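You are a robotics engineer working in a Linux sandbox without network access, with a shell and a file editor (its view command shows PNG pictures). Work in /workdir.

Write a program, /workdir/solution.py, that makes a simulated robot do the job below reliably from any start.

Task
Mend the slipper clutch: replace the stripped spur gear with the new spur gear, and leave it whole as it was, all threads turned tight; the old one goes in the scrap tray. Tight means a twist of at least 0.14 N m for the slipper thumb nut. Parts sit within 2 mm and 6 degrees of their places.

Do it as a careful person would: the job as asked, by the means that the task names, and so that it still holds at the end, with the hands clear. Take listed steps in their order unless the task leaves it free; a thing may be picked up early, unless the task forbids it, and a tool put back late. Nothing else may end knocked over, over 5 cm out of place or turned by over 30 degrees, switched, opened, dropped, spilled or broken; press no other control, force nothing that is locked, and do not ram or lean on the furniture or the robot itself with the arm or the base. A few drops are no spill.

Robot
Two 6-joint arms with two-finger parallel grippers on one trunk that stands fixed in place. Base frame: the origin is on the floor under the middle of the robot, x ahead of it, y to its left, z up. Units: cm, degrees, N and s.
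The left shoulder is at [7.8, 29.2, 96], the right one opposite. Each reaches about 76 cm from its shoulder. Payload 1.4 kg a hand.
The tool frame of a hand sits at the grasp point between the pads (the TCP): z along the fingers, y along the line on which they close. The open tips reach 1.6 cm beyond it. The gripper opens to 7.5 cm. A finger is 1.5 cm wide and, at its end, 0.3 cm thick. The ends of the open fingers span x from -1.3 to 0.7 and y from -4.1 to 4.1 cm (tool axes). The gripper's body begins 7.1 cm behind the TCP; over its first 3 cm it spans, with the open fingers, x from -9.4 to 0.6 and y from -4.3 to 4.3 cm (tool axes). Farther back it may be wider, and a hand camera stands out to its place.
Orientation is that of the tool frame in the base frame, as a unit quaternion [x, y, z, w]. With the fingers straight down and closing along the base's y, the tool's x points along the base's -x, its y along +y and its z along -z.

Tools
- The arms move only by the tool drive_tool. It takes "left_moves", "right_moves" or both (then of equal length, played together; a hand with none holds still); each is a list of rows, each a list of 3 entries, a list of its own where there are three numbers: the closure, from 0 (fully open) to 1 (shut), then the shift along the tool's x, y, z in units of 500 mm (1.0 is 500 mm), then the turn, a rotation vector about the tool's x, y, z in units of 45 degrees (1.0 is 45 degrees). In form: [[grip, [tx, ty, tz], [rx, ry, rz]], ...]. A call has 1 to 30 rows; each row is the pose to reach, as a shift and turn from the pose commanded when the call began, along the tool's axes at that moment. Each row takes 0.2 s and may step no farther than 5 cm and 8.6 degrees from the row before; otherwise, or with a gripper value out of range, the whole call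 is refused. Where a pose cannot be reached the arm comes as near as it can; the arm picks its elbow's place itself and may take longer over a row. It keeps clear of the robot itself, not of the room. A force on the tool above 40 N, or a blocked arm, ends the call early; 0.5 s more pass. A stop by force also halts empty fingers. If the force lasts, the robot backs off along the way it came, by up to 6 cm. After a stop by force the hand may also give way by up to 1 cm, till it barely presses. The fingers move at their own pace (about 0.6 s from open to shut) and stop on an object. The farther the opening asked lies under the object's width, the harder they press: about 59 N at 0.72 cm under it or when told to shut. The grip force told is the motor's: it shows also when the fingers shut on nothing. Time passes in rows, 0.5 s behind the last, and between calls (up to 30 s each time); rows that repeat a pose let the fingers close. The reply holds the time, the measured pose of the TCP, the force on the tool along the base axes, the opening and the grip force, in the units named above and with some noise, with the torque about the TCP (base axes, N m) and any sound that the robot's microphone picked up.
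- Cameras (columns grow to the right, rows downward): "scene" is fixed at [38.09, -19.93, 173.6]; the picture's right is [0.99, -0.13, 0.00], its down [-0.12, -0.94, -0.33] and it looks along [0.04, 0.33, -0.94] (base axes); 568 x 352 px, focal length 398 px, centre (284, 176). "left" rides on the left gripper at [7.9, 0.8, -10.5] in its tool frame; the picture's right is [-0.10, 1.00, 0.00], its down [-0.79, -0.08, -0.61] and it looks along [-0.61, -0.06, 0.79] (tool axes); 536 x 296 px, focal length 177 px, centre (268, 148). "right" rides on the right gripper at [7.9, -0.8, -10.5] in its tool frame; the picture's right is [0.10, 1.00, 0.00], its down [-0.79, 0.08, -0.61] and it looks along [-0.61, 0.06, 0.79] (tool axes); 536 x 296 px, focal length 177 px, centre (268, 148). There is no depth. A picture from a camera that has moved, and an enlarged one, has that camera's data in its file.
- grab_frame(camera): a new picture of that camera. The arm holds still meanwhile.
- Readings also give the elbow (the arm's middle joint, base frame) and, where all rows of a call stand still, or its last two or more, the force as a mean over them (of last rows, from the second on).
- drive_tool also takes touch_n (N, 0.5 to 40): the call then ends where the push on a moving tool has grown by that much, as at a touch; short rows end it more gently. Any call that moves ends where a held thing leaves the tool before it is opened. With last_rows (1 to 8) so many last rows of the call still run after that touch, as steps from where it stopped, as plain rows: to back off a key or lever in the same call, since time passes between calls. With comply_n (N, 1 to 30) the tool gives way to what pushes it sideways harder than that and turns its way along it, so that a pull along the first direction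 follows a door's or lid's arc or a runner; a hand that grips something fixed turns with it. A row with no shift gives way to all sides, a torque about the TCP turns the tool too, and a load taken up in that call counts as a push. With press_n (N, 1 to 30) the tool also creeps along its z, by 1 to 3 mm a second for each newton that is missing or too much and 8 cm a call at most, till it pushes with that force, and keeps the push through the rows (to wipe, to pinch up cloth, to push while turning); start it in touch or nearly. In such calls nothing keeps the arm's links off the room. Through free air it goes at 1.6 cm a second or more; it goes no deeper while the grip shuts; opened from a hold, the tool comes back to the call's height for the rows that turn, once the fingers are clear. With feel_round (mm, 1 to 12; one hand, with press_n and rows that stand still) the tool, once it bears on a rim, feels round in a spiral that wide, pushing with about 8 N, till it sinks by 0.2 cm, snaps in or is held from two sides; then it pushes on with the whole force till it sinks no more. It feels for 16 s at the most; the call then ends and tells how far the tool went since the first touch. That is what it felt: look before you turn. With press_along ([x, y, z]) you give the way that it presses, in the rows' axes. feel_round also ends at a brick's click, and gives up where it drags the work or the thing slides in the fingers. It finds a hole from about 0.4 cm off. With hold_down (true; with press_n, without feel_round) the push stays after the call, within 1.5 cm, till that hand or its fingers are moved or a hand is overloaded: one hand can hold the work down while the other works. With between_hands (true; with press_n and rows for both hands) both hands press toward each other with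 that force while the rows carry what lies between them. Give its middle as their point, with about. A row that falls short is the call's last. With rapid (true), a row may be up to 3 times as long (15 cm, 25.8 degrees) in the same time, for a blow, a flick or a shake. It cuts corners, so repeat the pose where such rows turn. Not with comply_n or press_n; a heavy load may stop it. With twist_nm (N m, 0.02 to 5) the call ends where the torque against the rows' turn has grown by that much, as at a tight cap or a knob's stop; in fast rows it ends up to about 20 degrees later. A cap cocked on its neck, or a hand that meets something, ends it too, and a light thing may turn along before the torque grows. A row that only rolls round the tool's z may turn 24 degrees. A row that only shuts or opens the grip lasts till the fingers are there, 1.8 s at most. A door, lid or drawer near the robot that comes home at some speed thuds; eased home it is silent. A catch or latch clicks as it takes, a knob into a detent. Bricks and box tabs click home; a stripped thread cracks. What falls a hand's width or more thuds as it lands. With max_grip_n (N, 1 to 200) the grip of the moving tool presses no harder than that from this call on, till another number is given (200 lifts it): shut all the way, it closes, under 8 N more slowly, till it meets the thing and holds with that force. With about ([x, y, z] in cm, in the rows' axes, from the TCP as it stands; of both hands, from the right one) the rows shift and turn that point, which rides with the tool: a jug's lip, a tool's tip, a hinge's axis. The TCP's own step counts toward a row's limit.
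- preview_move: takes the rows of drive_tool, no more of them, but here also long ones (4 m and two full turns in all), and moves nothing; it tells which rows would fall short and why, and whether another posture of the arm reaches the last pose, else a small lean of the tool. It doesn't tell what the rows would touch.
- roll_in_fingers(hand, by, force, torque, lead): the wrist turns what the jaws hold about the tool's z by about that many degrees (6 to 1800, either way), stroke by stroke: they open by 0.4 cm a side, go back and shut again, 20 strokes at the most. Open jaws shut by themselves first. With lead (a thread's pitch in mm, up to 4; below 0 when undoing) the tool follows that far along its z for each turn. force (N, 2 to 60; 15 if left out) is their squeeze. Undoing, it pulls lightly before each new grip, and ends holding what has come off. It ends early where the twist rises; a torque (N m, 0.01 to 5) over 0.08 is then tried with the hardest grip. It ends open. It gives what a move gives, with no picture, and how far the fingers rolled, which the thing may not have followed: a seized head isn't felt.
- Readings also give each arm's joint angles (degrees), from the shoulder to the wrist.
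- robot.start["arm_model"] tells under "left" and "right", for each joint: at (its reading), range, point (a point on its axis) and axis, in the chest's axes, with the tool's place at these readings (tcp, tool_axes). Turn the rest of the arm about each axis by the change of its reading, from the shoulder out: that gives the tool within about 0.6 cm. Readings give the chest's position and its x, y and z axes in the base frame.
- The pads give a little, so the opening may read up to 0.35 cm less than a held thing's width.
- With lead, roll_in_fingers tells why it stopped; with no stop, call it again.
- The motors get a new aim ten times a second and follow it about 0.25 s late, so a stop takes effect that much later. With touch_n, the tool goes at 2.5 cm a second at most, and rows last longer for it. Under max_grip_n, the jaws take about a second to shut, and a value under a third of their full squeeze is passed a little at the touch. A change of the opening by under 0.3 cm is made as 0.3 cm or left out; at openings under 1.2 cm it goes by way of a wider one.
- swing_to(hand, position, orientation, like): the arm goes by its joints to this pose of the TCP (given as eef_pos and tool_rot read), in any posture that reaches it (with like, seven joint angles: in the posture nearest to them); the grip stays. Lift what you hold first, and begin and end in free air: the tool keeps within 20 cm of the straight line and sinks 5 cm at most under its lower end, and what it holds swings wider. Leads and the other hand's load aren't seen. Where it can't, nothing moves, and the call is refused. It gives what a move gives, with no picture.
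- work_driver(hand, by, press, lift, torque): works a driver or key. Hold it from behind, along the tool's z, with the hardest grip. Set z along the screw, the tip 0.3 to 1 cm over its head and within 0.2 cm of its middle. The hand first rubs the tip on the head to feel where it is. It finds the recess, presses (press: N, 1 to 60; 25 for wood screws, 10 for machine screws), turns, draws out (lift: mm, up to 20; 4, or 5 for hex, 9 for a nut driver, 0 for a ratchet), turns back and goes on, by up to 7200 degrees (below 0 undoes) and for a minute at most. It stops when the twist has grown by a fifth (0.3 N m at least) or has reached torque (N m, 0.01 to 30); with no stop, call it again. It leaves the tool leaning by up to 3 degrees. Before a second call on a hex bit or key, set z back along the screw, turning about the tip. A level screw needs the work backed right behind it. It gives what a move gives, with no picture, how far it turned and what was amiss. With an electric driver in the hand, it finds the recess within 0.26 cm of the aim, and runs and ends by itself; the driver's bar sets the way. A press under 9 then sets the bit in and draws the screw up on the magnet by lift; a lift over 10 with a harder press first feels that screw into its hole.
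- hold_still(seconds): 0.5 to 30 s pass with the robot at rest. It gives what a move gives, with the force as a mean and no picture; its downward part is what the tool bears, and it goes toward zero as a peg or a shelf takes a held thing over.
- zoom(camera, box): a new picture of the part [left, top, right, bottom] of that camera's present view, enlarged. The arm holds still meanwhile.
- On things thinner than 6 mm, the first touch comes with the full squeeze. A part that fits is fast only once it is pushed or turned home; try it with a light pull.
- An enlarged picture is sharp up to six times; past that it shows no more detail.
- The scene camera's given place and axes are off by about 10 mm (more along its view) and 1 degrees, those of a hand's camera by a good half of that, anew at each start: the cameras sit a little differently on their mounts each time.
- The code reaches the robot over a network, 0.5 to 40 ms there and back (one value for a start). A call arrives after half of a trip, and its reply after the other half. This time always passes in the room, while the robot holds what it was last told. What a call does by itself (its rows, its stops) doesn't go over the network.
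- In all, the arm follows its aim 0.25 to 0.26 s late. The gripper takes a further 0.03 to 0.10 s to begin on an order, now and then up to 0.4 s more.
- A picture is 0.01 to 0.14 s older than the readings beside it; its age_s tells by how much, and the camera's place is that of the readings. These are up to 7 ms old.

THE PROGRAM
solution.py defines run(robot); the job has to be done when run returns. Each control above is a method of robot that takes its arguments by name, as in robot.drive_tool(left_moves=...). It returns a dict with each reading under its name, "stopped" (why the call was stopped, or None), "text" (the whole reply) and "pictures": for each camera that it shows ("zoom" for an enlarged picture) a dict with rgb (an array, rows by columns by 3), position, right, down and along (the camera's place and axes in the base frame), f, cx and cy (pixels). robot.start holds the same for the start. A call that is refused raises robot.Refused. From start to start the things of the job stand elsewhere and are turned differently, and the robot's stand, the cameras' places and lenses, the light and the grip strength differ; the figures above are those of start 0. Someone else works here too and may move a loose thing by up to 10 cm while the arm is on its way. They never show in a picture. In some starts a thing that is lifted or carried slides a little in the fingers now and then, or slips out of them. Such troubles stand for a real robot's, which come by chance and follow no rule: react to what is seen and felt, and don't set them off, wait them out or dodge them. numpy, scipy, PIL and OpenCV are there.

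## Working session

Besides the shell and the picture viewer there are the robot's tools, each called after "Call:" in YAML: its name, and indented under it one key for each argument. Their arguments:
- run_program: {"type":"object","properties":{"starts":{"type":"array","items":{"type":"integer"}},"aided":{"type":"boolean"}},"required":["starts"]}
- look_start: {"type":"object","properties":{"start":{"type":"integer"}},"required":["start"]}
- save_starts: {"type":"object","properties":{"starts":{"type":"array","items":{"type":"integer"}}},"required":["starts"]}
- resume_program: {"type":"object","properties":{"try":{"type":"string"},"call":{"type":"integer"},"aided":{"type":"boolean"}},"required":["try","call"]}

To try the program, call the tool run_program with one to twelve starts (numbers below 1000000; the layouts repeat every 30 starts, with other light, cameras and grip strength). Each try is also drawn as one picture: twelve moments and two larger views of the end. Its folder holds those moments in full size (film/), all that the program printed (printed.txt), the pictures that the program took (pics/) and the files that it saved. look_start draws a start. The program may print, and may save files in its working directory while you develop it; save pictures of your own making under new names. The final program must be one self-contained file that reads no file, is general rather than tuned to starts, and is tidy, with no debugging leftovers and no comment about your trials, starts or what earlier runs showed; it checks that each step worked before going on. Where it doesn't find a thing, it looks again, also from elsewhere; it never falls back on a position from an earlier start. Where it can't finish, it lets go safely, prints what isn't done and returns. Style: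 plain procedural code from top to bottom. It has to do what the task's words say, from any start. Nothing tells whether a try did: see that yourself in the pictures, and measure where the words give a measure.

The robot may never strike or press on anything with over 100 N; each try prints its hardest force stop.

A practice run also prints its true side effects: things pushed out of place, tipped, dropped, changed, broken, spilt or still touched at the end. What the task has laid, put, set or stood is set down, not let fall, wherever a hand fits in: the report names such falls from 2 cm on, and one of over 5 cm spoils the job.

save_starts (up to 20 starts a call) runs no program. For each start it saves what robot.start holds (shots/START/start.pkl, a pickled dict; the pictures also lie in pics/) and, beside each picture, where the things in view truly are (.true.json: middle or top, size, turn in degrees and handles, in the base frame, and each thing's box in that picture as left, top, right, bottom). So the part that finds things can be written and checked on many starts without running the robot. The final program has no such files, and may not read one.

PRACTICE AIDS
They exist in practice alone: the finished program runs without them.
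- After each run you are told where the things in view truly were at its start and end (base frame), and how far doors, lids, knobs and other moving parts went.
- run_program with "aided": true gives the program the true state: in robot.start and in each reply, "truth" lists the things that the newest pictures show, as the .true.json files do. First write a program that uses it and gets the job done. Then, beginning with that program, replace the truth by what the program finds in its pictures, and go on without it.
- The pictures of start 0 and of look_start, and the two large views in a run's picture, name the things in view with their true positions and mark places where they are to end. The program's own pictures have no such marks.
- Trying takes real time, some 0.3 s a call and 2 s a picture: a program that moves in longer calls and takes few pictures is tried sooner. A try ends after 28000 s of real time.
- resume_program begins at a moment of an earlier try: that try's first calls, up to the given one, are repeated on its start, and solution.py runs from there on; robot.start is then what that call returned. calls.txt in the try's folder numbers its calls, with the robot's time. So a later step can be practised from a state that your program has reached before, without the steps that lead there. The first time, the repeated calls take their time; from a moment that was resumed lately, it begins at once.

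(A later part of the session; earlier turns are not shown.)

```bash
cd /workdir && cat src/f_room.py src/g_find.py
```

```text
# ---------------------------------------------------------------- room to move
# An obstacle is an upright block: x, y, yaw, half length, half width, corner radius, top.

TABLE, TRAY_FLOOR, TRAY_RIM, TRAY_HALF = -1.6, 0.4, 2.4, 5.5
MAT_HALF = np.array([22.0, 13.0])
SHAFT, SHAFT_TIP = np.array([0.0, 1.0, 0.0]), 10.71
PEGS = [(-16.5, -7), (-16.5, 1), (-16.5, 8.5), (-0.5, -8.5), (7, -8.5)]
TRANSMISSION = [(-6.7, 1, 0, 3.5, 3.5, 3.5, 4.0), (-6.7, 1, 0, 0.7, 0.7, 0.7, 5.0), (-10, 1, 0, 0.7, 0.7, 0.7, 4.0),
                (-3.3, 1, 0, 0.7, 3.2, 0.7, 4.0), (-1.5, 1, 0, 3.0, 2.3, 0.5, 4.0), (1.6, 1, 0, 4.2, 2.5, 1.6, 5.4),
                (0, 1, 0, 1.7, 1.7, 1.7, 6.5), (3.5, 1, 0, 0.9, 0.9, 0.9, 7.5)]


def block_points(xs, ys, zs):
    return np.stack(np.meshgrid(xs, ys, zs), -1).reshape(-1, 3)


def finger_points(side, opening):
    points = []
    for back in (0, 0.3, 0.7, 1.2, 1.8, 2.6, 3.5, 4.7, 6, 7.3, 8.7):
        thick = np.interp(back, [0, 1.8, 3.5, 8.7], [0.25, 0.55, 1.3, 1.8])
        points.append(block_points(np.linspace(0.6, -0.55 - 0.95 * back, 4 + int(back / 2)),
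                                   side * (opening / 2 + np.array([0, thick])), [1.6 - back]))
    return np.vstack(points)


def hand_points(arm, opening):
    """Points of the fingers, and of the gripper's body and camera, in the tool frame."""
    fingers = np.vstack([finger_points(side, width) for side in (-1, 1) for width in np.atleast_1d(opening)])
    body = block_points(np.linspace(-9.4, 0.6, 8), np.linspace(-4.3, 4.3, 7), [-7.1, -8.6])
    wrist = block_points(np.linspace(-9.4, 0.6, 6), np.linspace(-4.8, 4.8, 6), [-10.5, -13])
    camera = carry(arm["eye"], block_points([-2.2, 0, 2.2], [-2.2, 0, 2.2], [-2.6, 0.3]))
    return fingers, np.vstack([body, wrist, camera, (camera + [0, 0, -12]) / 2])


def part_points(name):
    return np.vstack([ring_outline(radius, height, 16)[0] for radius, *heights in SOLIDS[name] for height in heights])


def block_distance(points, block, hollow=False):
    x, y, yaw, length, width, radius, top = block
    local = np.abs((points - [x, y, 0]) @ yaw_matrix(yaw))[..., :2] - [length - radius, width - radius]
    side = norm(np.maximum(local, 0), axis=-1) + np.minimum(local.max(-1), 0) - radius
    side = np.abs(side + 0.2) - 0.2 if hollow else side
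    above = points[..., 2] - top
    return np.where((side > 0) & (above > 0), np.hypot(side, above), np.maximum(side, above))


def tray_block(top):
    return (*job["tray"][:2, 3], bearing(job["tray"][:, 0]), TRAY_HALF, TRAY_HALF, 0.8, top)


def floor_distance(points):
    """Height of points over the table, the mat or the tray's floor."""
    gaps = [points[..., 2] - TABLE, block_distance(points, (0, 0, 0, *MAT_HALF, 0.2, 0))]
    if "tray" in job:
        gaps.append(block_distance(points, tray_block(job["tray"][2, 3] + TRAY_FLOOR)))
    return np.min(gaps, 0)


def clutch_blocks():
    """The shaft and the parts that are on it."""
    sizes = [(0.3, SHAFT_TIP)] + [(SOLIDS[name][0][0] + 0.2, seat(name)[2, 3] + SOLIDS[name][-1][2]) for name in job["stack"]]
    return [(*SHAFT[:2], 0, radius, radius, radius, top) for radius, top in sizes]


def obstacle_distance(points, ignored=()):
    """Distance of points from all that stands on the table; the leaflet leans back behind the mat."""
    blocks = TRANSMISSION + [(x, y, 0, 0.3, 0.3, 0.3, 0.6) for x, y in PEGS] + clutch_blocks() * ("clutch" not in ignored)
    for name, pose in job["lying"].items():
        if name not in ignored:
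            body = carry(pose, part_points(name))
            radius = norm(body[:, :2] - body[:, :2].mean(0), axis=1).max()
            blocks = blocks + [(*body[:, :2].mean(0), 0, radius, radius, radius, body[:, 2].max())]
    gaps = [block_distance(points, block) for block in blocks]
    gaps.append(np.maximum(MAT_HALF[1] + 2 + 0.3 * points[..., 2] - points[..., 1], points[..., 2] - 25))
    if "tray" in job:
        gaps.append(block_distance(points, tray_block(job["tray"][2, 3] + TRAY_RIM), hollow=True))
    return np.min(gaps, 0)


def clearance(arm, poses, opening, ignored=(), held=None):
    """Room that the hand, and a (name, pose in the hand) that it holds, have at these poses."""
    fingers, body = hand_points(arm, opening)
    if held:
        fingers = np.vstack([fingers, carry(held[1], part_points(held[0]))])
    fingers, body = [np.array([carry(pose, points) for pose in poses]) for points in (fingers, body)]
    sunk = floor_distance(fingers).min()
    return min(obstacle_distance(fingers, ignored).min(), obstacle_distance(body, ignored).min() - 0.5,
               floor_distance(body).min() - 0.5, sunk if sunk < -0.25 else np.inf)


def outward(arm, point):
    """Heading from the arm's base to a point."""
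    return bearing(point - carry(inv(job["mat"]), arm["points"][0]))


def reaching_angles(arm, pose, elbow=23):
    """Joint angles that reach this pose with some degrees to spare and the elbow bent, or None."""
    goal = job["mat"] @ pose
    swing = bearing(goal[:3, 3] - arm["points"][0])
    roll = wrap(bearing(goal[:, 1]) - 90 - swing, 360)
    if abs(roll) > 125:
        return None
    angles, reached = solve_angles(arm, goal, np.radians([-swing, 25, 75, 60, 90, roll]))
    return angles if reached and joint_room(arm, angles) > 2 and elbow < np.degrees(angles[2]) < 135 else None


def reaches(arm, poses):
    return all(reaching_angles(arm, pose) is not None for pose in poses)


def body_allows(arm, poses):
    """Ask the robot whether its own body is in the way of these poses, which the joints reach."""
    origin = inv(forward(arm, arm["aim"])[0])
    steps = [origin @ forward(arm, reaching_angles(arm, pose))[0] for pose in poses]
    reply = call("preview_move", **{arm["side"] + "_moves": [tool_row(arm, step) for step in steps]})
    say("preview", reply["text"][:200]) if "short" in reply["text"] else None  #D
    return "short" not in reply["text"]


def raised(pose, height):
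    return frame([0, 0, height]) @ pose


def drawn_in(arm, pose, distance):
    return frame(yaw_matrix(outward(arm, pose[:3, 3]))[:, 0] * -distance) @ pose


def rise(arm, height, step=1.0):
    """Go straight up, or up and inward where the arm is too short for that."""
    start = true_pose(arm)
    paths = (joint_path(arm, between(start, drawn_in(arm, raised(start, height), inward * height), step))
             for inward in (0, 0.3, 0.7, 1.5))
    drive(arm, next((path for path in paths if path), None))


def via_angles(arm, pose, height):
    """Joint angles at this height over a pose, drawn in as far as the arm needs; none if it is that high."""
    lift = height - pose[2, 3]
    options = (reaching_angles(arm, drawn_in(arm, raised(pose, lift), inward)) for inward in (0, 1, 2.5, 5, 8, -3))
    return [] if lift < 0.5 else [angles for angles in options if angles is not None][:1]


def travel(arm, goal):
    """Go to a pose by the lowest way that is clear, rising and sinking at its ends."""
    start, end = true_pose(arm), reaching_angles(arm, goal, 10)
    if end is None:
        raise RuntimeError("the %s arm cannot reach where it has to go" % arm["side"])
    at_ends, best = clearance(arm, [start, goal], finger_gap(arm), held=arm["holds"]), (-np.inf, None)
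    for height in (0, 4, 7, 10, 13, 15, 18, 22):
        path = [read_angles(arm)]
        for stop in via_angles(arm, start, height) + via_angles(arm, goal, height) + [end]:
            shares = row_shares(gap(true_pose(arm, stop), true_pose(arm, path[-1])), 2.2)
            path += list(path[-1] + np.outer(shares, stop - path[-1]))
        room = clearance(arm, [true_pose(arm, angles) for angles in path], finger_gap(arm), held=arm["holds"])
        if room > best[0] + 0.05:
            best = (room, path)
        if room > min(1.2, at_ends - 0.05):
            break
    say("travel", height, round(best[0], 2), round(at_ends, 2)) if best[0] < 0.8 else None  #D
    if best[0] < min(0, at_ends - 0.3):
        raise RuntimeError("no clear way for the %s arm" % arm["side"])
    drive(arm, best[1])


def first_usable(arm, poses, opening, ignored=(), held=None, rooms=(0.9, 0.3, 0.0), lift=3.0):
    """The first of these poses that the hand can come down to with room around it, or None."""
    known = {}
    for room in rooms:
        for number, pose in enumerate(poses):
            way = [raised(pose, lift), raised(pose, lift / 3), pose]
            if number not in known:
                known[number] = clearance(arm, way, opening, ignored, held)
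            if known[number] >= room:
                if reaches(arm, way[::2]) and body_allows(arm, way[::2]):
                    return pose
                known[number] = -np.inf
    return None


def approach(arm, goal, lift, tolerance):
    """Come down to a pose, again with a trimmed aim while it is missed, and rest there."""
    trim = np.zeros(3)
    for attempt in range(3):
        if attempt:
            move(arm, raised(goal, lift), 1.0)
        move(arm, frame(trim) @ goal, 0.45)
        relax(arm)
        miss = goal[:3, 3] - true_pose(arm)[:3, 3]
        say("approach", attempt, miss)  #D
        if norm(miss[:2]) < tolerance and abs(miss[2]) < 0.2:
            break
        trim = np.clip(trim + 0.6 * miss, -0.7, 0.7)

# ---------------------------------------------------------------- finding the things

MAT_HEIGHT = 76.6
LOOKOUTS = [((34, 15, 102), -25, 10), ((30, 2, 102), -50, 12), ((36, 24, 105), -5, 25), ((26, 14, 102), -40, 5),
            ((22, -4, 102), -65, 15)]


def uncovered(view, shapes):
    """The pixels of a view that none of these convex shapes covers."""
    cover = np.zeros(view["rgb"].shape[:2], np.uint8)
    for points in shapes:
        pixels = np.clip(project(view, points), -5000, 5000)
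        cv2.fillConvexPoly(cover, cv2.convexHull(pixels.astype(np.int32)), 1)
    return cv2.dilate(cover, np.ones((5, 5), np.uint8)) == 0


def free_pixels(view):
    """The part of a view that the hand and its load do not cover."""
    shapes = [finger_points(-1, view["opening"]), finger_points(1, view["opening"]),
              block_points([-9.4, 0.6], [-6, 6], [-7.1, -9])]
    if view["load"]:
        shapes.append(carry(view["load"][1], 1.1 * part_points(view["load"][0])))
    return uncovered(view, [carry(view["tool"], points) for points in shapes])


def rounded_outline(half, radius, height):
    """The straight sides of a level rectangle with round corners."""
    return joined([[part @ yaw_matrix(90 * k) for part in
                    line_outline([half[k % 2], radius - half[1 - k % 2], height], [half[k % 2], half[1 - k % 2] - radius, height], 20)]
                   for k in range(4)])


def open_pixels(view):
    """The part of a view that neither the hand nor the transmission covers."""
    return free_pixels(view) & uncovered(view, [
        np.vstack([ring_outline(radius, height, 12)[0] + corner for height in (top - 4, top)
                   for corner in block_points([x - length + radius, x + length - radius], [y - width + radius, y + width - radius], [0])])
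        for x, y, _, length, width, radius, top in TRANSMISSION])


def evidence(view, mask, points):
    """1 where a point shows the mask's colour, -1 where it does not, 0 where it is not seen."""
    signs = np.pad(np.where(mask, 1.0, -1.0) * free_pixels(view), 1)
    pixels = np.clip(project(view, points) + 1, 0, np.array(signs.shape[::-1]) - 1).astype(int)
    return signs[pixels[..., 1], pixels[..., 0]]


def best_match(view, cues, places, yaws):
    """The level pose at which (points, mask, weight) cues fit a view best, and how well."""
    scores = np.array([sum(weight * evidence(view, mask, places[:, None] + points @ yaw_matrix(yaw).T).mean(1)
                           for points, mask, weight in cues) for yaw in yaws])
    yaw, place = np.unravel_index(np.argmax(scores), scores.shape)
    return frame(places[place], yaw_matrix(yaws[yaw])), scores.max() / sum(abs(cue[2]) for cue in cues)


def border_points(half, height, count):
    corners = np.c_[np.array([[1, 1], [-1, 1], [-1, -1], [1, -1], [1, 1]]) * half, [height] * 5]
    return np.vstack([np.linspace(a, b, count + 2)[1:-1] for a, b in zip(corners, corners[1:])])


def find_mat(arm):
    """Set the mat frame from the grid's lines, the mat's border and the transmission on it."""
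    job["mat"] = frame([0, 0, MAT_HEIGHT])
    view = enlarged(arm, UPPER_MIDDLE, 2)
    claimed = true_pose(arm) @ arm["eye"]
    rays, directions, _ = grid_line_points(view)
    steep = (unit(rays) @ claimed[:3, :3].T)[:, 2] < -0.5
    if steep.sum() < 300:
        return False
    lines = line_bearings(rays[steep], directions[steep], claimed[:3, :3])
    grid = frame(claimed[:3, 3] * [1, 1, 0], turn([0, 0, np.angle(np.exp(4j * lines).sum()) / 4]))
    camera = grid_pose(view, inv(grid) @ claimed, 3.0)
    if camera is None:
        return False
    view = wide_view(arm)
    view.update(pose=camera, tool=camera @ inv(arm["eye"]))
    mat = colour_mask(view, "mat")
    cues = [(border_points(MAT_HALF - 0.6, 0, 16), mat, 2), (border_points(MAT_HALF + 0.7, 0, 16), mat, -2),
            (border_points([10, 7.5], 0, 6), mat, 1), (block_points([-8, -6, -4], [-0.5, 1, 2.5], [3.2]), mat, -1),
            (ring_outline(2.2, 7.3, 12)[0] + SHAFT, mat, -1),
            (ring_outline(0.7, 10.5, 12)[0] + SHAFT, colour_mask(view, "nut"), 0.5),
            (ring_outline(1.3, 7.6, 12)[0] + SHAFT, colour_mask(view, "plate"), 0.5)]
    span = np.arange(-45, 46.0)
    board, score = best_match(view, cues, block_points(span, span, [0]), [0, 90, 180, 270])
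    say("mat", (job["mat"] @ grid @ board)[:3, 3], bearing((grid @ board)[:, 0]), score)  #D
    if score < 0.34:
        return False
    job["mat"] = job["mat"] @ grid @ board
    learn_offsets(arm, inv(board) @ view["tool"])
    return True


def floor_height(point):
    return 0.0 if np.all(np.abs(point[:2]) < MAT_HALF) else TABLE


def colour_spots(view, name, height):
    """Patches of a thing's colour on the table, as (pixel, place at this height, area in square cm)."""
    mask = colour_mask(view, name) & free_pixels(view)
    _, _, stats, middles = cv2.connectedComponentsWithStats(mask.astype(np.uint8))
    spots = []
    for count, pixel in zip(stats[1:, cv2.CC_STAT_AREA], middles[1:] + 0.5):
        place = on_level(view, pixel, height)
        local = carry(inv(view["pose"]), place)
        if count > 2 and abs(place[0]) < 36 and -28 < place[1] < MAT_HALF[1] + 2:
            spots.append((pixel, place, count * local[2] ** 3 / norm(local) / view["f"] ** 2))
    return spots


def find_tray(view):
    """Update the tray's pose from its red silhouette in a view; tells whether enough of it was seen."""
    spots = [spot for spot in colour_spots(view, "tray", 1.2) if spot[2] > 25]
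    if not spots:
        return False
    free = free_pixels(view)
    red, mat = colour_mask(view, "tray") & free, colour_mask(view, "mat") & free
    votes = red.astype(np.float32) - 1.5 * mat - 0.05 * free
    box = np.vstack([ring_outline(0.6, height, 8)[0] + corner for height in (0, TRAY_RIM)
                     for corner in block_points(*[[0.6 - TRAY_HALF, TRAY_HALF - 0.6]] * 2, [0])])

    def covered(image, numbers):
        pixels = project(view, carry(frame([*numbers[:2], level], yaw_matrix(numbers[2])), box)) - 0.5
        cover = np.zeros(image.shape, np.uint8)
        cv2.fillConvexPoly(cover, cv2.convexHull(np.clip(pixels * 16, -1e5, 1e5).astype(np.int32)), 1, shift=4)
        return cv2.mean(image, cover)[0] * cv2.countNonZero(cover)

    place = max(spots, key=lambda spot: spot[2])[1]
    best, level = np.r_[place[:2], 0], floor_height(place)
    for step, yaws in ((0.8, np.arange(-45, 45, 10)), (0.25, np.arange(-9, 10, 3)), (0.1, np.arange(-2, 3))):
        shifts = np.arange(-3, 4) * step
        best = max(best + block_points(shifts, shifts, yaws), key=lambda numbers: covered(votes, numbers))
    share = covered(red.astype(np.float32), best) / (covered(free.astype(np.float32), best) + 1)
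    say("tray", best, share)  #D
    if share > 0.55:
        job["tray"] = frame([*best[:2], level], yaw_matrix(best[2]))
    return share > 0.55


def middle_of(name, pose):
    return carry(pose, [0, 0, SOLIDS[name][-1][2] / 2])


def lean_of(pose):
    return np.degrees(np.arccos(np.clip(pose[2, 2], -1, 1)))


def looks_right(view, name, pose, share):
    """Whether a fit lies on edges, shows the part's colour and hides the mat; glare may spoil one of these."""
    radius, _, height = SOLIDS[name][-1]
    body = carry(pose, np.vstack([ring_outline(0.6 * radius, height / 2, 12)[0], ring_outline(0.9 * radius, height / 4, 12)[0]]))
    covering = evidence(view, colour_mask(view, "mat"), body).mean() < 0
    coloured = np.mean(evidence(view, colour_mask(view, name), body) > 0) > 0.1
    return share > 0.36 and sum([share > 0.5, covering, coloured]) > 1


def resting_guesses(view, name, pixel):
    """Poses in which a part seen at this pixel may rest: upright on a level, or leaning on the mat's edge."""
    half, guesses = SOLIDS[name][-1][2] / 2, []
    for level in [0, TABLE] + ([job["tray"][2, 3] + TRAY_FLOOR] if "tray" in job else []):
        place = on_level(view, pixel, level + half) - [0, 0, half]
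        if np.abs(floor_distance(place + ring_outline(0.5, 0, 4)[0])).min() < 0.05:
            guesses.append(frame(place))
    for axis, side in ((0, -1), (0, 1), (1, -1), (1, 1)) if "gear" in name else ():
        down = side * np.eye(3)[axis]
        for lean in np.radians(np.arange(19, 56, 4)):
            foot = down * (MAT_HALF[axis] - TABLE / np.tan(lean) - 2.65 * np.cos(lean))
            pose = frame(foot + [0, 0, TABLE + 2.65 * np.sin(lean)], turn(np.cross([0, 0, 1], down) * lean))
            shift = on_level(view, pixel, middle_of(name, pose)[2]) - middle_of(name, pose)
            if abs(shift[axis]) < 1.2:
                guesses.append(frame(shift) @ pose)
    return guesses


def fit_loose(view, name, guesses, reach):
    """The pose of a part that lies about as one of these guesses has it, or None."""
    poses = search_part(view, name, [pose for guess in guesses for pose in spun(name, guess)], reach)
    spin, fits = 0.3 if name in SPINS else 1e-4, []
    for pose in poses[:5]:
        if lean_of(pose) < 1:
            fit, share = refine_part(view, name, pose, [1, 1, 0.003, 0.0005, 0.0005, spin])
            fits.append((share + 0.12, share, fit))
        if "gear" in name:
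            fit, share = refine_part(view, name, pose, [1, 1, 0.15, 0.1, 0.1, spin], reaches=(5, 4, 3, 3, 2, 2))
            fits.append((share, share, fit))
    _, share, pose = max(fits, key=lambda fit: fit[0], default=(0, 0, frame()))
    say("loose", name, pose[:3, 3], round(lean_of(pose), 1), round(share, 2), truth(name))  #D
    return pose if looks_right(view, name, pose, share) else None


def part_view(arm, name, point):
    """A picture that is enlarged to show a part at this point with some room around it."""
    distance = norm(point - carry(true_pose(arm), arm["eye"][:3, 3]))
    return close_view(arm, point, np.clip(1.55 * distance / (2 * SOLIDS[name][0][0] + 2.6), 2, 6))


def look_from(arm, target, swing=0):
    """Bring the hand's camera to a place from which it sees this point from afar. Returns its view, or None."""
    heading = outward(arm, target) + swing
    poses = []
    for tilt in (20, 5, 35, -8):
        back = 29 * np.tan(np.radians(tilt + 17)) - 13.1 * np.cos(np.radians(tilt - 53))
        poses.append(hand_pose(target * [1, 1, 0] + yaw_matrix(heading) @ [-back, 0, 20], heading, tilt))
    pose = first_usable(arm, poses, finger_gap(arm), rooms=[1.5], lift=0)
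    if pose is None:
        return None
    travel(arm, pose)
    return locate(arm)


def spot_part(arm, name, views):
    """Look closer at the likeliest patches of a part's colour in these views; note where the part lies."""
    radius, height = SOLIDS[name][0][0], SOLIDS[name][-1][2]
    size, tried = 2.2 * radius ** 2 + radius * height, []
    spots = [spot for view in views for spot in colour_spots(view, name, height / 2) if 0.06 * size < spot[2] < 2.5 * size]
    for _, place, _ in sorted(spots, key=lambda spot: abs(np.log(spot[2] / size))):
        if len(tried) < 3 and all(norm(place - other) > 1 for other in tried):
            tried.append(place)
            close = part_view(arm, name, place)
            pose = fit_loose(close, name, resting_guesses(close, name, project(close, place)), 40)
            if pose is not None:
                job["lying"][name] = pose
                return True
    return False


def search(name):
    """Look for a loose part or the tray with the left hand's camera, from one place after another."""
    arm = take_turn("left")
    set_fingers(arm, arm["opening"] if arm["holds"] else FULL_OPENING)
    job["lying"].pop(name, None)
    for x, y, swing in ((7, -5, 0), (-9, 7, 0), (5, 6, 20), (-9, -4, 0), (14, -11, -20), (-3, -14, -30), (16, 5, 25)):
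        nearer = look_from(arm, np.array([x, y, 0.0]), swing)
        if nearer:
            wide = wide_view(arm)
            tray_seen = find_tray(wide)
            if tray_seen if name == "tray" else spot_part(arm, name, [nearer, wide]):
                return
    raise RuntimeError("the %s is nowhere to be seen" % name)


def rest_pose(arm):
    return inv(job["mat"]) @ hand_pose([25, 30 if arm["side"] == "left" else -30, 101], 0, 0)


def take_turn(side):
    """One arm works at a time; the other waits at its own side."""
    if job["working"] != side:
        travel(job[job["working"]], rest_pose(job[job["working"]]))
        job["working"] = side
    arm = job[side]
    for target in ([0, -6, 0], [8, -3, 0], [-8, -3, 0]):
        if not arm["calibrated"] and look_from(arm, np.array(target, float)):
            calibrate_eye(arm)
            forget_offsets(arm)
            locate(arm)
    if not arm["calibrated"]:
        raise RuntimeError("the %s hand's camera cannot make out its fingers" % side)
    return arm


def survey(_):
    """Find the mat, the tray and the new gear."""
    arm = job["left"]
    move(job["right"], rest_pose(job["right"]))
    for place, heading, tilt in LOOKOUTS:
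        move(arm, inv(job["mat"]) @ hand_pose(place, heading, tilt))
        if not arm["calibrated"]:
            calibrate_eye(arm)
        if arm["calibrated"] and find_mat(arm):
            search("new gear")
            if "tray" not in job:
                search("tray")
            return
    raise RuntimeError("the mat with the transmission is nowhere to be seen")
```

```bash
cd /workdir && cat src/h_handle.py src/j_run.py
```

```text
# ---------------------------------------------------------------- handling the parts

OPENINGS = {"nut": 3.6, "spring": 2.8, "plate": 3.1, "old gear": 6.6, "new gear": 6.7}
GRIP_HEIGHTS = {"nut": 0.18, "spring": 0.35, "plate": 0.45, "old gear": 0.12, "new gear": 0.14}
CARRYING_GRIP = 45


def grip_pose(name, heading, tilt):
    """The tool's pose in a part's frame, with the fingers' lowest corner just over its foot."""
    height = GRIP_HEIGHTS[name] + 0.6 * abs(np.sin(np.radians(tilt)))
    return hand_pose([0, 0, height], heading, tilt) @ frame([0, 0, -1.6])


def strain(arm, pose):
    """How far a tool pose is from the arm's easiest one, in degrees."""
    easiest = hand_pose(pose[:3, 3], outward(arm, pose[:3, 3]), 15)
    step = np.degrees(gap(pose, easiest)[3:])
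    return norm(step * [1, 1, 0.5])


def in_sight(arm, tool, point):
    eye = carry(tool, arm["eye"][:3, 3])
    return min(block_distance(np.linspace(point, eye, 25)[2:], block).min() for block in TRANSMISSION + clutch_blocks()) > 0.4


def grips(arm, name, pose, tilts):
    """Tool poses that grip a part at this pose, the easiest first."""
    ranked = [(strain(arm, tool) + 2 * abs(tilt - tilts[0]), tool) for tilt in tilts for heading in range(0, 360, 10)
              for tool in [pose @ grip_pose(name, heading, tilt)] if strain(arm, tool) < 85]
    return [tool for _, tool in sorted(ranked, key=lambda each: each[0])]


def placings(arm, hold, place, leans=(0,)):
    """Tool poses that bring a held part upright, or nearly, until it or a fingertip rests at this place's level."""
    ranked = []
    body = np.vstack([carry(hold[1], part_points(hold[0])), finger_points(1, WIDTHS[hold[0]]) - [0, 0, 0.1]])
    for lean in leans:
        tool = inv(hold[1])
        tool = frame(rotation=turn(tool[:3, 1] * -np.radians(lean))) @ tool
        for spin in range(0, 360, 10):
            pose = frame(place - [0, 0, carry(tool, body)[:, 2].min()], yaw_matrix(spin)) @ tool
            ranked.append((strain(arm, pose) + 4 * abs(lean), strain(arm, pose), pose))
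    return [pose for _, awkward, pose in sorted(ranked, key=lambda each: each[0]) if awkward < 55]


def held_part(arm):
    return true_pose(arm) @ arm["holds"][1]


def between_pads(pose):
    """Shut fingers centre a round part and set its axis along their pads."""
    axis = unit(pose[:3, 2] * [1, 0, 1])
    return frame(pose[:3, 3] * [1, 0, 1], turn(np.cross(pose[:3, 2], axis)) @ pose[:3, :3])


def close_on(arm, name, pose, others=()):
    """Shut the fingers on a resting part, check its width and note how it sits in the hand."""
    set_fingers(arm, 0, max_grip_n=CARRYING_GRIP)
    say("closed", name, finger_gap(arm), truth(name))  #D
    if abs(finger_gap(arm) - WIDTHS[name]) > 0.3:
        raise RuntimeError("the fingers missed the %s" % name)
    locate(arm)
    view = part_view(arm, name, middle_of(name, pose))
    pose = view["tool"] @ between_pads(inv(view["tool"]) @ pose)
    if lean_of(pose) < 5:
        fit, share = fit_resting(view, name, pose[:3, 3], 25, others)
        say("grip fit", fit[:3, 3] - pose[:3, 3], share)  #D
        if share > 0.36 and norm(fit[:3, 3] - pose[:3, 3]) < 0.45:
            pose = fit
    arm["holds"] = (name, between_pads(inv(view["tool"]) @ pose))


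def check_hold(arm):
    """See how the part sits in the fingers now, since it may have slid or tipped."""
    name, hold = arm["holds"]
    view = part_view(arm, name, middle_of(name, held_part(arm)))
    was = view["tool"] @ hold
    doubt = [0.2, 0.2, 0.2, 0.06, 0.06, 0.3 if name in SPINS else 1e-4]
    pose, share = was, 0
    for tips in ([0], [-8, 8, -17, 17, -27, 27]):
        starts = [start for tip in np.radians(tips)
                  for start in spun(name, nudged(was, np.r_[0, 0, 0, view["tool"][:3, 1] * tip]))]
        if share < 0.5:
            fits = [refine_part(view, name, start, doubt, prior=frame(was[:3, 3], start[:3, :3]))
                    for start in search_part(view, name, starts, 40, level=False)[:3]]
            pose, share = max([(pose, share)] + fits, key=lambda fit: fit[1] + 0.08 * (fit[0] is pose))
    slid = np.cross(middle_of(name, pose) - middle_of(name, was), unit(was[:3, 3] - view["pose"][:3, 3]))
    tipped = np.degrees(norm(np.cross(pose[:3, 2], was[:3, 2])))
    say("hold", name, hold[:3, 3], "slid", round(norm(slid), 3), "tipped", round(tipped, 1), round(share, 2), was[:3, 3], truth(name))  #D
    if share > 0.36 and (norm(slid) > 0.05 or tipped > 5):
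        arm["holds"] = (name, between_pads(inv(view["tool"]) @ pose))


def look_again(arm, name):
    """Fit a loose part where it was last seen; tells how far it has moved, or forgets its place."""
    was = job["lying"].pop(name)
    view = part_view(arm, name, middle_of(name, was))
    pose = fit_loose(view, name, [was] + resting_guesses(view, name, project(view, middle_of(name, was))), 50)
    if pose is None:
        raise RuntimeError("the %s is not where it was" % name)
    job["lying"][name] = pose
    return norm(pose[:3, 3] - was[:3, 3]) + 3 * norm(pose[:3, 2] - was[:3, 2])


def plan_pick(name):
    """A hand, its pose and its opening for a loose part: the left hand and in sight of its camera if it can be."""
    pose = job["lying"][name]
    for arm in (job["left"], job["right"]):
        tools = grips(arm, name, pose, (15, 25, 5, 33, -5))
        sighted = [tool for tool in tools if in_sight(arm, tool, middle_of(name, pose))]
        for choice, opening in ((sighted, OPENINGS[name]), (tools, OPENINGS[name]), (tools, WIDTHS[name] + 0.9)):
            tool = first_usable(arm, choice, [WIDTHS[name], opening], [name], rooms=(0.9, 0.5, 0.2))
            if tool is not None:
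                return arm, tool, opening
    raise RuntimeError("no hand can get at the %s" % name)


def pick_up(name):
    """Grip a loose part where it lies now, and lift it."""
    for _ in range(4):
        if name not in job["lying"]:
            search(name)
        pose = job["lying"][name]
        arm, tool, opening = plan_pick(name)
        take_turn(arm["side"])
        set_fingers(arm, opening)
        travel(arm, raised(tool, 3))
        locate(arm)
        if not in_sight(arm, tool, middle_of(name, pose)) or look_again(arm, name) < 0.6:
            shift = job["lying"][name][:3, 3] - pose[:3, 3]
            approach(arm, frame(shift) @ tool, 1.8, 0.2)
            close_on(arm, name, job["lying"].pop(name))
            rise(arm, 3, 0.8)
            check_hold(arm)
            return arm
    raise RuntimeError("the %s does not stay in one place" % name)


def set_down(arm, tool, opening):
    """Lower the held part until it rests, let go of it and see that it lies there."""
    name, hold = arm["holds"]
    goal = tool @ hold
    travel(arm, raised(tool, 2.2))
    locate(arm)
    check_hold(arm)
    tool = goal @ inv(arm["holds"][1])
    for depth in (0.1, 0.35, 0.6):
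        move(arm, raised(tool, -depth), 0.4)
        if held_part(arm)[2, 3] < goal[2, 3] + 0.12:
            break
    place = held_part(arm)[:3, 3]
    job["lying"][name] = frame(place - [0, 0, floor_distance(place)])
    say("down", name, held_part(arm)[:3, 3], goal[:3, 3], truth(name))  #D
    relax(arm)
    arm["holds"] = None
    set_fingers(arm, opening)
    rise(arm, 3)
    locate(arm)
    look_again(arm, name)


def park(arm):
    """Stand the held part on a free place of the mat that the left hand can take it from."""
    name, left = arm["holds"][0], job["left"]
    places = block_points(np.arange(-19, 15, 1.5), np.arange(-10.5, 11, 1.5), [0])
    radius = SOLIDS[name][0][0]
    room = np.minimum(obstacle_distance(places) - radius, np.min(MAT_HALF - np.abs(places[:, :2]), 1) - radius + 1.5)
    span = norm((carry(job["mat"], places) - left["points"][0])[:, :2], axis=1)
    cost = 3 * np.maximum(4 - room, 0) + 0.5 * np.abs(span - 40) + 0.2 * norm(places - SHAFT, axis=1)
    handy = []
    for number in np.argsort(cost):
        place = places[number]
        easy = frame(place) @ grip_pose(name, outward(left, place), 15)
        if (room[number] > 1.2 and in_sight(left, easy, place) and reaches(left, [easy, raised(easy, 3)])
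                and clearance(left, [easy], OPENINGS[name]) > 0.8):
            handy.append(place)
    for leans in ([0], [-10, 10], [-20, 20], [-30, 30]):
        for place in handy[:8] + handy[8::4]:
            tools = placings(arm, arm["holds"], place, leans)[:8]
            tool = first_usable(arm, tools, [WIDTHS[name], OPENINGS[name]], held=arm["holds"], rooms=[0.8])
            if tool is not None:
                set_down(arm, tool, OPENINGS[name])
                return
    raise RuntimeError("no free place for the %s" % name)


def tray_placing(arm, hold):
    middle = job["tray"][:3, 3] + [0, 0, TRAY_FLOOR]
    nearer = middle - yaw_matrix(outward(arm, middle))[:, 0] * 1.0
    for leans in ((0,), (5, 10), (15, 20)):
        tools = [tool for place in (middle, nearer) for tool in placings(arm, hold, place, leans)]
        tool = first_usable(arm, tools, [WIDTHS[hold[0]], 6.2], held=hold, rooms=(0.7, 0.35), lift=3.5)
        if tool is not None:
            return tool
    return None


def in_tray(pose):
    return np.all(np.abs(carry(inv(job["tray"]), pose[:3, 3])[:2]) < TRAY_HALF - 2.2)


def put_in_tray(arm):
    """Lay the held gear in the tray, or on the mat for the other hand if this one does not reach."""
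    name = arm["holds"][0]
    for _ in range(3):
        tool, was = tray_placing(arm, arm["holds"]), job["tray"]
        if tool is None:
            park(arm)
            return
        travel(arm, raised(tool, 3.5))
        locate(arm)
        if not find_tray(wide_view(arm)):
            search("tray")
        if norm(job["tray"][:3, 3] - was[:3, 3]) < 0.6:
            set_down(arm, tool, 6.2)
            return
    raise RuntimeError("the tray does not stay in one place")

# ---------------------------------------------------------------- the job

def holder(name):
    return next((job[side] for side in ("left", "right") if job[side]["holds"] and job[side]["holds"][0] == name), None)


def look_for_dropped():
    """A part that slipped out of the fingers may have landed on the shaft or anywhere around it."""
    name, arm = job["dropped"], take_turn("left")
    if name not in job["stack"]:
        job["stack"].append(name)
    travel(arm, over_shaft(seat(name) @ shaft_grip(arm, name, (15, 22, 30))))
    if not is_seated(arm, name):
        job["stack"].remove(name)
    job["dropped"] = None


def remove(name):
    """Take a part off the shaft and stand it on the mat."""
    if name == "nut" and not job["nut loose"]:
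        undo_nut()
    if name in job["stack"] and not holder(name):
        take_off(name)
    if holder(name):
        park(holder(name))
    elif name not in job["lying"]:
        search(name)


def scrap(name):
    """Take the stripped gear off the shaft and lay it in the tray."""
    for _ in range(3):
        if name in job["stack"] and not holder(name):
            left = job["left"]
            tilts = [tilt for tilt in (15, 22, 30)
                     if any(reaches(left, [tool]) for tool in placings(left, (name, inv(grip_pose(name, 0, tilt))), job["tray"][:3, 3] + [0, 0, 3.5])[:8])]
            take_off(name, (tilts + [30])[:1] + [22, 15])
        put_in_tray(holder(name) or pick_up(name))
        if in_tray(job["lying"][name]):
            return
    raise RuntimeError("the %s is not in the tray" % name)


def fit(name):
    """Put a part on the shaft; the nut is screwed tight."""
    arm = job["left"]
    if name not in job["stack"]:
        if (holder(name) or pick_up(name)) is not arm:
            park(job["right"])
            pick_up(name)
        put_on(arm)
    if name == "nut":
        screw_down(arm)
        return
    arm["holds"] = None
    set_fingers(arm, OPENINGS[name])
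    move(arm, over_shaft(true_pose(arm)), 0.8)
    if not is_seated(arm, name):
        job["stack"].remove(name)
        raise RuntimeError("the %s is not on its seat" % name)


STEPS = [(survey, None, "find the transmission and the new gear"),
         (remove, "nut", "take off the thumb nut"), (remove, "spring", "take off the spring"),
         (remove, "plate", "take off the outer plate"), (scrap, "old gear", "put the stripped gear in the scrap tray"),
         (fit, "new gear", "put on the new gear"), (fit, "plate", "put the outer plate back"),
         (fit, "spring", "put the spring back"), (fit, "nut", "screw the thumb nut tight")]


def back_off():
    """After a setback: open empty fingers and rise clear of the work."""
    arm = job[job["working"]]
    if not arm["holds"] and arm["opening"] == 0:
        set_fingers(arm, max(finger_gap(arm) + 1.5, 3.6))
    tool = true_pose(arm)
    at_shaft = norm((carry(tool, [0, 0, 1.6]) - job["shaft"])[:2]) < 3
    height = SHAFT_TIP + 3.5 - tool[2, 3] if at_shaft else 5.5 - tool[2, 3]
    if height > 0.5:
        rise(arm, height, 0.8)
    if arm["holds"] and arm["holds"][0] in job["stack"]:
        job["stack"].remove(arm["holds"][0])


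def persist(step, name):
    """Do a step, going at it again after each setback. Tells whether it got done."""
    for attempt in range(5):
        try:
            if attempt:
                back_off()
            if job["dropped"]:
                look_for_dropped()
            step(name)
            return True
        except (RuntimeError, job["robot"].Refused) as setback:
            print("Setback:", setback)
            say("SETBACK", setback, truth(name or "tray"))  #D
    return False


def clear_hands(_):
    """Stand down whatever is still held, and take the working arm away."""
    arm = job[job["working"]]
    back_off()
    if arm["holds"]:
        park(arm)
    travel(arm, rest_pose(arm))


def run(robot):
    job.update({"robot": robot, "readings": dict(robot.start), "mat": frame([0, 0, MAT_HEIGHT]), "lying": {},
                "shaft": SHAFT, "stack": ["old gear", "plate", "spring", "nut"], "nut loose": False, "undone": 0,
                "working": "left", "dropped": None})
    job.update(left=make_arm("left"), right=make_arm("right"))
    for number, (step, name, words) in enumerate(STEPS):
        say("=====", words)  #D
        if not persist(step, name):
            print("Not done:", "; ".join(words for _, _, words in STEPS[number:]))
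            break
    persist(clear_hands, None)
```

```bash
cd /workdir && cat src/i_clutch.py; cat build.py dev/harness.py dev/brief.sh dev/ed.py
```

```text
# ---------------------------------------------------------------- work on the shaft
# job["stack"] lists the parts on the shaft from below, job["shaft"] is the foot of its axis.

SEATING_TWIST, TIGHT_TWISTS = 0.17, (0.26, 0.23, 0.2, 0.18)
SPINNING_GRIP, FULL_GRIP = 24, 200
WRIST = np.array([0, 0, 0, 1, 1, 0])


def seat(name):
    return frame(job["shaft"] + [0, 0, LOOSE_NUT_SEAT if name == "nut" and job["nut loose"] else SEATS[name]])


def stacked(without=None):
    return [("shaft", frame(job["shaft"]))] + [(name, seat(name)) for name in job["stack"] if name != without]


def shaft_view(arm, height):
    locate(arm)
    distance = norm(job["shaft"] + [0, 0, height] - carry(true_pose(arm), arm["eye"][:3, 3]))
    return close_view(arm, job["shaft"] + [0, 0, height], np.clip(distance / 4.2, 2, 6))


def fit_on_shaft(arm, view, name, reach=40):
    """Where a part of the stack, or the shaft, stands in a view, or None if it is not there."""
    others = [thing for thing in stacked() if thing[0] != name] + ([(arm["holds"][0], held_part(arm))] if arm["holds"] else [])
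    place = job["shaft"] if name == "shaft" else seat(name)[:3, 3]
    pose, share = fit_resting(view, name, place, reach, others)
    say("on shaft", name, pose[:3, 3], round(share, 2), truth(name))  #D
    return pose[:3, 3] * [1, 1, 0] if share > 0.33 else None


def find_shaft(arm, view):
    """Measure where the shaft stands, by the widest part on it that shows well."""
    for name in ["plate"] * ("plate" in job["stack"]) + ["shaft"] + job["stack"][:1]:
        place = fit_on_shaft(arm, view, name)
        if place is not None and norm(place - job["shaft"]) < 1.5:
            job["shaft"] = place
            return
    raise RuntimeError("the shaft is not where it was")


def is_seated(arm, name):
    """Look whether a part sits on the shaft at its proper height."""
    view = shaft_view(arm, 8.8)
    find_shaft(arm, view)
    place = fit_on_shaft(arm, view, name, 25)
    return place is not None and norm(place - job["shaft"]) < 0.2


def over_shaft(tool):
    """A tool pose at the shaft, raised until the fingertips are well over its end."""
    return raised(tool, SHAFT_TIP + 1.8 - carry(tool, [0, 0, 1.6])[2])


def shaft_grip(arm, name, tilts):
    tools = grips(arm, name, seat(name), tilts)
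    tool = first_usable(arm, tools, [WIDTHS[name], OPENINGS[name]], ["clutch"], lift=SHAFT_TIP + 1.8 - SEATS[name])
    if tool is None:
        raise RuntimeError("the left hand cannot get at the %s" % name)
    return inv(seat(name)) @ tool


def take_off(name, tilts=(15, 22, 30)):
    """Lift the topmost part off the shaft."""
    arm = take_turn("left")
    grip = shaft_grip(arm, name, tilts)
    set_fingers(arm, OPENINGS[name])
    travel(arm, over_shaft(seat(name) @ grip))
    if not is_seated(arm, name):
        job["stack"].remove(name)
        raise RuntimeError("the %s is not on the shaft" % name)
    approach(arm, seat(name) @ grip, 1.5, 0.2)
    close_on(arm, name, seat(name), stacked(name))
    rise(arm, SHAFT_TIP + 1.2 - held_part(arm)[2, 3], 0.6)
    job["stack"].remove(name)
    check_hold(arm)
    return arm


def lowering_angles(arm, goal):
    """Joint angles that bring the held part's foot to this point by the shoulder and the wrist alone."""
    angles, foot, moving = read_angles(arm), arm["holds"][1][:3, 3], [1, 3, 4]
    for _ in range(3):
        here = carry(true_pose(arm, angles), foot)
        slopes = [(carry(true_pose(arm, angles + 1e-3 * axis), foot) - here) / 1e-3 for axis in np.eye(6)[moving]]
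        angles[moving] += np.linalg.solve(np.transpose(slopes), goal - here)
    return angles


def line_up(arm, goal):
    """Trim the wrist, run-up by run-up, until the shoulder alone will lower the held part onto this point."""
    lead = FRICTION * 0.75
    for _ in range(6):
        locate(arm)
        wanted, now = lowering_angles(arm, goal), read_angles(arm)
        off = WRIST * np.abs(wanted - now) > 0.0027
        say("line", (wanted - now)[3:5] * 18)  #D
        if not off.any():
            return
        aim = np.where(off, wanted + lead - DROOP, arm["aim"])
        back = aim - off * (2 * FRICTION + 0.016)
        check_stop(arm, send(arm, [back, back, aim, aim]))
        lead += 0.5 * off * (wanted - read_angles(arm))


def plunge(arm, goal, depth):
    """Lower the held part by the shoulder alone; no other joint can then slip and lead it astray."""
    resting = np.where(WRIST, read_angles(arm) - DROOP, arm["aim"])
    low = resting.copy()
    low[1] = lowering_angles(arm, goal - [0, 0, depth])[1] + FRICTION[1] - DROOP[1]
    check_stop(arm, send(arm, np.linspace(resting, low, 6)))


def rub(arm):
    """Circle the wrist a little, so that a bore that rests on the shaft's rim finds its way."""
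    middle, turns = arm["aim"], np.arange(24) / 8
    aims = [middle + (FRICTION + 0.004 * (turn_ + 0.5)) * [0, 0, 0, np.cos(2 * np.pi * turn_), np.sin(2 * np.pi * turn_), 0]
            for turn_ in turns]
    check_stop(arm, send(arm, aims + [middle]))


def has_entered(arm):
    name = arm["holds"][0]
    locate(arm)
    check_hold(arm)
    say("plunge", held_part(arm)[:3, 3] - job["shaft"] - [0, 0, SHAFT_TIP], reading(arm, "wrist_force"), truth(name))  #D
    return held_part(arm)[2, 3] < SHAFT_TIP - min(0.3, 0.55 * (SHAFT_TIP - seat(name)[2, 3]))


def shaft_placing(arm):
    """How the held part is best turned on the shaft, or None if it sits too badly in the hand."""
    name, hold = arm["holds"]
    tool = first_usable(arm, placings(arm, arm["holds"], seat(name)[:3, 3]), [WIDTHS[name], OPENINGS[name]],
                        ["clutch"], lift=SHAFT_TIP + 2.6 - SEATS[name])
    return None if tool is None else (tool @ hold)[:3, :3]


def put_on(arm):
    """Bring the held part's bore over the shaft's end and slide it down to its seat; the fingers keep hold."""
    name = arm["holds"][0]

    def tool_at(height):
        return frame(job["shaft"] + [0, 0, height], upright) @ inv(arm["holds"][1])

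    for _ in range(4):
        upright, hold = shaft_placing(arm), arm["holds"][1]
        if upright is None:
            park(arm)
            raise RuntimeError("the %s needs a better grip" % name)
        travel(arm, tool_at(SHAFT_TIP + 2.6))
        view = shaft_view(arm, 9.5)
        check_hold(arm)
        find_shaft(arm, view)
        if norm(gap(arm["holds"][1], hold)[3:]) > 0.1 and lean_of(held_part(arm)) > 5:
            continue
        move(arm, tool_at(SHAFT_TIP + 0.55), 0.45)
        relax(arm)
        mouth = job["shaft"] + [0, 0, SHAFT_TIP - 0.05]
        line_up(arm, mouth)
        plunge(arm, mouth, 0.7)
        entered = has_entered(arm)
        if not entered:
            rub(arm)
        if entered or has_entered(arm):
            job["stack"].append(name)
            for depth in (0.15, 0.4):
                if held_part(arm)[2, 3] > seat(name)[2, 3] + 0.12:
                    move(arm, tool_at(seat(name)[2, 3] - depth), 0.4)
            relax(arm)
            say("seated", name, held_part(arm)[:3, 3], truth(name), truth("trans"))  #D
            return
        rise(arm, 1.5, 0.6)
    raise RuntimeError("the %s does not go on the shaft" % name)


# ---------------------------------------------------------------- turning the nut

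def plan_strokes(arm):
    """The headings between which the hand can swing about the shaft, and its tilt."""
    middle = outward(arm, job["shaft"])
    for half, tilt in ((72, 15), (72, 20), (60, 15), (60, 22), (48, 25), (36, 25)):
        tools = [seat("nut") @ grip_pose("nut", middle + swing, tilt) for swing in np.linspace(-half, half, 7)]
        way = tools + [over_shaft(tools[0]), over_shaft(tools[-1])]
        if reaches(arm, way) and clearance(arm, way, OPENINGS["nut"], ["clutch"]) > 0.8 and body_allows(arm, tools):
            return middle - half, middle + half, tilt
    raise RuntimeError("the left hand cannot swing about the nut")


def heading_of(arm):
    return wrap(bearing(true_pose(arm)[:, 1]) - 90, 360)


def swing(arm, centre, end, tilt, step=7.5, **options):
    """Swing the hand about the nut's axis to this heading, shifting to this centre on the way."""
    start, begin = true_pose(arm), heading_of(arm)
    offset = start[:3, 3] - (frame(centre) @ grip_pose("nut", begin, tilt))[:3, 3]
    shares = np.cumsum([0.5] + [1] * int(abs(end - begin) / step) + [0.5])
    poses = [frame(centre + offset * (1 - share)) @ grip_pose("nut", begin + share * (end - begin), tilt)
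             for share in shares / shares[-1]]
    stopped = drive(arm, joint_path(arm, poses), **options)
    return heading_of(arm) - begin, stopped


def nut_centre(arm, tilt):
    """The point of the nut's axis about which the hand now stands."""
    return true_pose(arm)[:3, 3] - grip_pose("nut", heading_of(arm), tilt)[:3, 3]


def swing_back(arm, height, end, tilt, trim):
    """Swing the open fingers back for the next stroke; the trim learns by how much they miss."""
    centre = job["shaft"] + [0, 0, height]
    set_fingers(arm, OPENINGS["nut"])
    swing(arm, centre + trim, end, tilt)
    miss = centre - nut_centre(arm, tilt)
    trim[:] = np.clip(trim + 0.6 * miss, -0.6, 0.6)
    say("back", miss, truth("nut"), truth("trans"))  #D


def grip_nut(arm, force):
    set_fingers(arm, 0, max_grip_n=force)
    if abs(finger_gap(arm) - WIDTHS["nut"]) > 0.3:
        raise RuntimeError("the fingers missed the nut")


def stroke(arm, end, tilt, press, **options):
    """Turn the gripped nut to this heading, following its thread."""
    height = nut_centre(arm, tilt)[2] + (end - heading_of(arm)) / 3600 - press
    return swing(arm, job["shaft"] + [0, 0, height], end, tilt, **options)


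def come_to_nut(arm, heading, tilt):
    grip = grip_pose("nut", heading, tilt)
    set_fingers(arm, OPENINGS["nut"])
    travel(arm, over_shaft(seat("nut") @ grip))
    find_shaft(arm, shaft_view(arm, 8.8))
    approach(arm, raised(seat("nut") @ grip, -0.1), 1.5, 0.25)


def undo_nut():
    """Turn the nut anticlockwise, stroke by stroke, until it sits loose on the shaft's end."""
    arm = take_turn("left")
    first, last, tilt = plan_strokes(arm)
    come_to_nut(arm, first, tilt)
    trim, needed = np.zeros(3), 3600 * (LOOSE_NUT_SEAT - SEATS["nut"]) + 220
    while job["undone"] < needed:
        grip_nut(arm, FULL_GRIP if job["undone"] < 90 else SPINNING_GRIP)
        job["undone"] += stroke(arm, last, tilt, 0.05)[0]
        height = min(SEATS["nut"] + job["undone"] / 3600, LOOSE_NUT_SEAT) - 0.15
        swing_back(arm, height, first if job["undone"] < needed else (first + last) / 2, tilt, trim)
    move(arm, over_shaft(true_pose(arm)), 1.0)
    job["nut loose"] = True
    if not is_seated(arm, "nut"):
        job.update({"nut loose": False, "undone": needed - 720})
        raise RuntimeError("the nut has not come up to the shaft's end")


def screw_down(arm):
    """Turn the nut clockwise until it bears on the spring, then tighten it to a measured twist."""
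    first, last, tilt = plan_strokes(arm)
    if not arm["holds"]:
        come_to_nut(arm, last, tilt)
    arm["holds"] = None
    trim, turned, stopped = np.zeros(3), 0, None
    while turned < 3200 and not stopped:
        grip_nut(arm, SPINNING_GRIP if turned < 1500 else CARRYING_GRIP)
        angle, stopped = stroke(arm, first, tilt, 0.2 if turned < 700 else 0.05, twist_nm=SEATING_TWIST)
        turned -= angle
        say("stroke", round(turned), bool(stopped), reading(arm, "torque")[2], truth("nut"))  #D
        swing_back(arm, max(LOOSE_NUT_SEAT - turned / 3600, SEATS["nut"]) - 0.1, last, tilt, trim)
    for twist in TIGHT_TWISTS:
        grip_nut(arm, FULL_GRIP)
        angle, stopped = stroke(arm, last - 60, tilt, 0.05, step=2.0, twist_nm=twist)
        say("tighten", twist, round(angle), bool(stopped), proof(arm, tilt) if stopped else 0, truth("nut"), truth("trans"))  #D
        if stopped:
            break
        swing_back(arm, SEATS["nut"], last, tilt, trim)
    set_fingers(arm, OPENINGS["nut"])
    move(arm, over_shaft(true_pose(arm)), 1.0)
    job["nut loose"] = False
    if not (stopped and is_seated(arm, "nut")):
        raise RuntimeError("the nut is not tight on its seat")
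    print("The nut holds against a twist of %.2f N m." % twist)
import sys,glob,re
mode=sys.argv[1]
parts=['src/_head.py']+sorted(glob.glob('src/[a-z]_*.py'))
src=''.join(open(f).read()+('\n' if i else '') for i,f in enumerate(parts))
if mode=='final':
    src=''.join(l for l in src.splitlines(True) if not l.rstrip().endswith('#D')).rstrip()+'\n'
else:
    if mode!='dev': src+=open(mode).read()
    src+=open('dev/harness.py').read()
compile(src,'solution.py','exec')
open('solution.py','w').write(src)
print(len(src.splitlines()),'lines')

# ---- dev harness
import pickle
np.set_printoptions(precision=3,suppress=True,linewidth=220)
LOG=[]
NOTES=open('notes.txt','w')
def say(*a): print(f"[{len(LOG)-1}] t={job['readings'].get('t')}",*a,file=NOTES,flush=True)
class Rec:
    def __init__(s,robot):
        s.r=robot; s.start=robot.start; s.Refused=robot.Refused; LOG.append(('start',{},robot.start))
    def __getattr__(s,n):
        def f(**k):
            r=getattr(s.r,n)(**k)
            LOG.append((n,k,r))
            return r
        return f
_run=run
def run(robot):
    import traceback
    try: _run(Rec(robot))
    except Exception:
        traceback.print_exc(file=NOTES); NOTES.flush(); print('EXC',traceback.format_exc()[-300:])
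    pickle.dump(LOG,open('log.pkl','wb'))
    pickle.dump({k:v for k,v in job.items() if k!='robot'},open('job.pkl','wb'))
NAMES={'nut':'thumb nut','spring':'slipper spring','plate':'outer slipper','old gear':'stripped','new gear':'new spur','shaft':'inner slipper','trans':'transmission','tray':'scrap tray'}
def truth(name):
    T=[t for t in job['readings'].get('truth',[]) if 'centre' in t]
    B=[t for t in T if t['name']=='repair board']
    if B: job['tmat']=frame([*B[0]['centre'][:2],76.6],yaw_matrix(-45))
    for t in T:
        if NAMES[name] in t['name'] and 'tmat' in job: return f"<{name} {np.round(carry(inv(job['tmat']),t['centre']),2).tolist()} y{t['yaw']:.0f} t{t['tilt']:.0f}>"
    return ''
def proof(arm,tilt):
    out=[];h0=heading_of(arm);c=nut_centre(arm,tilt);t0=reading(arm,'torque')[2]
    for d in (1.0,2.0):
        drive(arm,joint_path(arm,[frame(c)@grip_pose('nut',h0-d,tilt)]*3));out.append((d,round(float(h0-heading_of(arm)),1),float(reading(arm,'torque')[2])))
    return float(t0),out
#!/bin/bash
# brief.sh run...: the unusual lines of the notes
for r in "$@"; do echo "--- $r"; grep -E 'SETBACK|STOPPED|Traceback|Error|locate .* None|tighten|preview|mat \[|  File' $r/notes.txt | cut -c1-${W:-200} | awk '/locate/{n++;next}{print}END{print "blind locates:",n+0}'; 
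awk '/ hold /{for(i=1;i<=NF;i++){if($i=="slid")s=$(i+1); if($i=="tipped"){t=$(i+1);sh=$(i+2)}} if(s>0.09||t>5||sh<0.5)print}' $r/notes.txt | cut -c1-200; echo "plunges: $(grep -c plunge $r/notes.txt)"; done
def sub(p,pairs):
    s=open(p).read()
    for a,b in pairs:
        assert a in s,(p,a)
        s=s.replace(a,b)
    open(p,'w').write(s)
def cut(p,a,b,new):
    s=open(p).read();i=s.index(a);j=s.index(b,i) if b else len(s)
    open(p,'w').write(s[:i]+new+s[j:])
```

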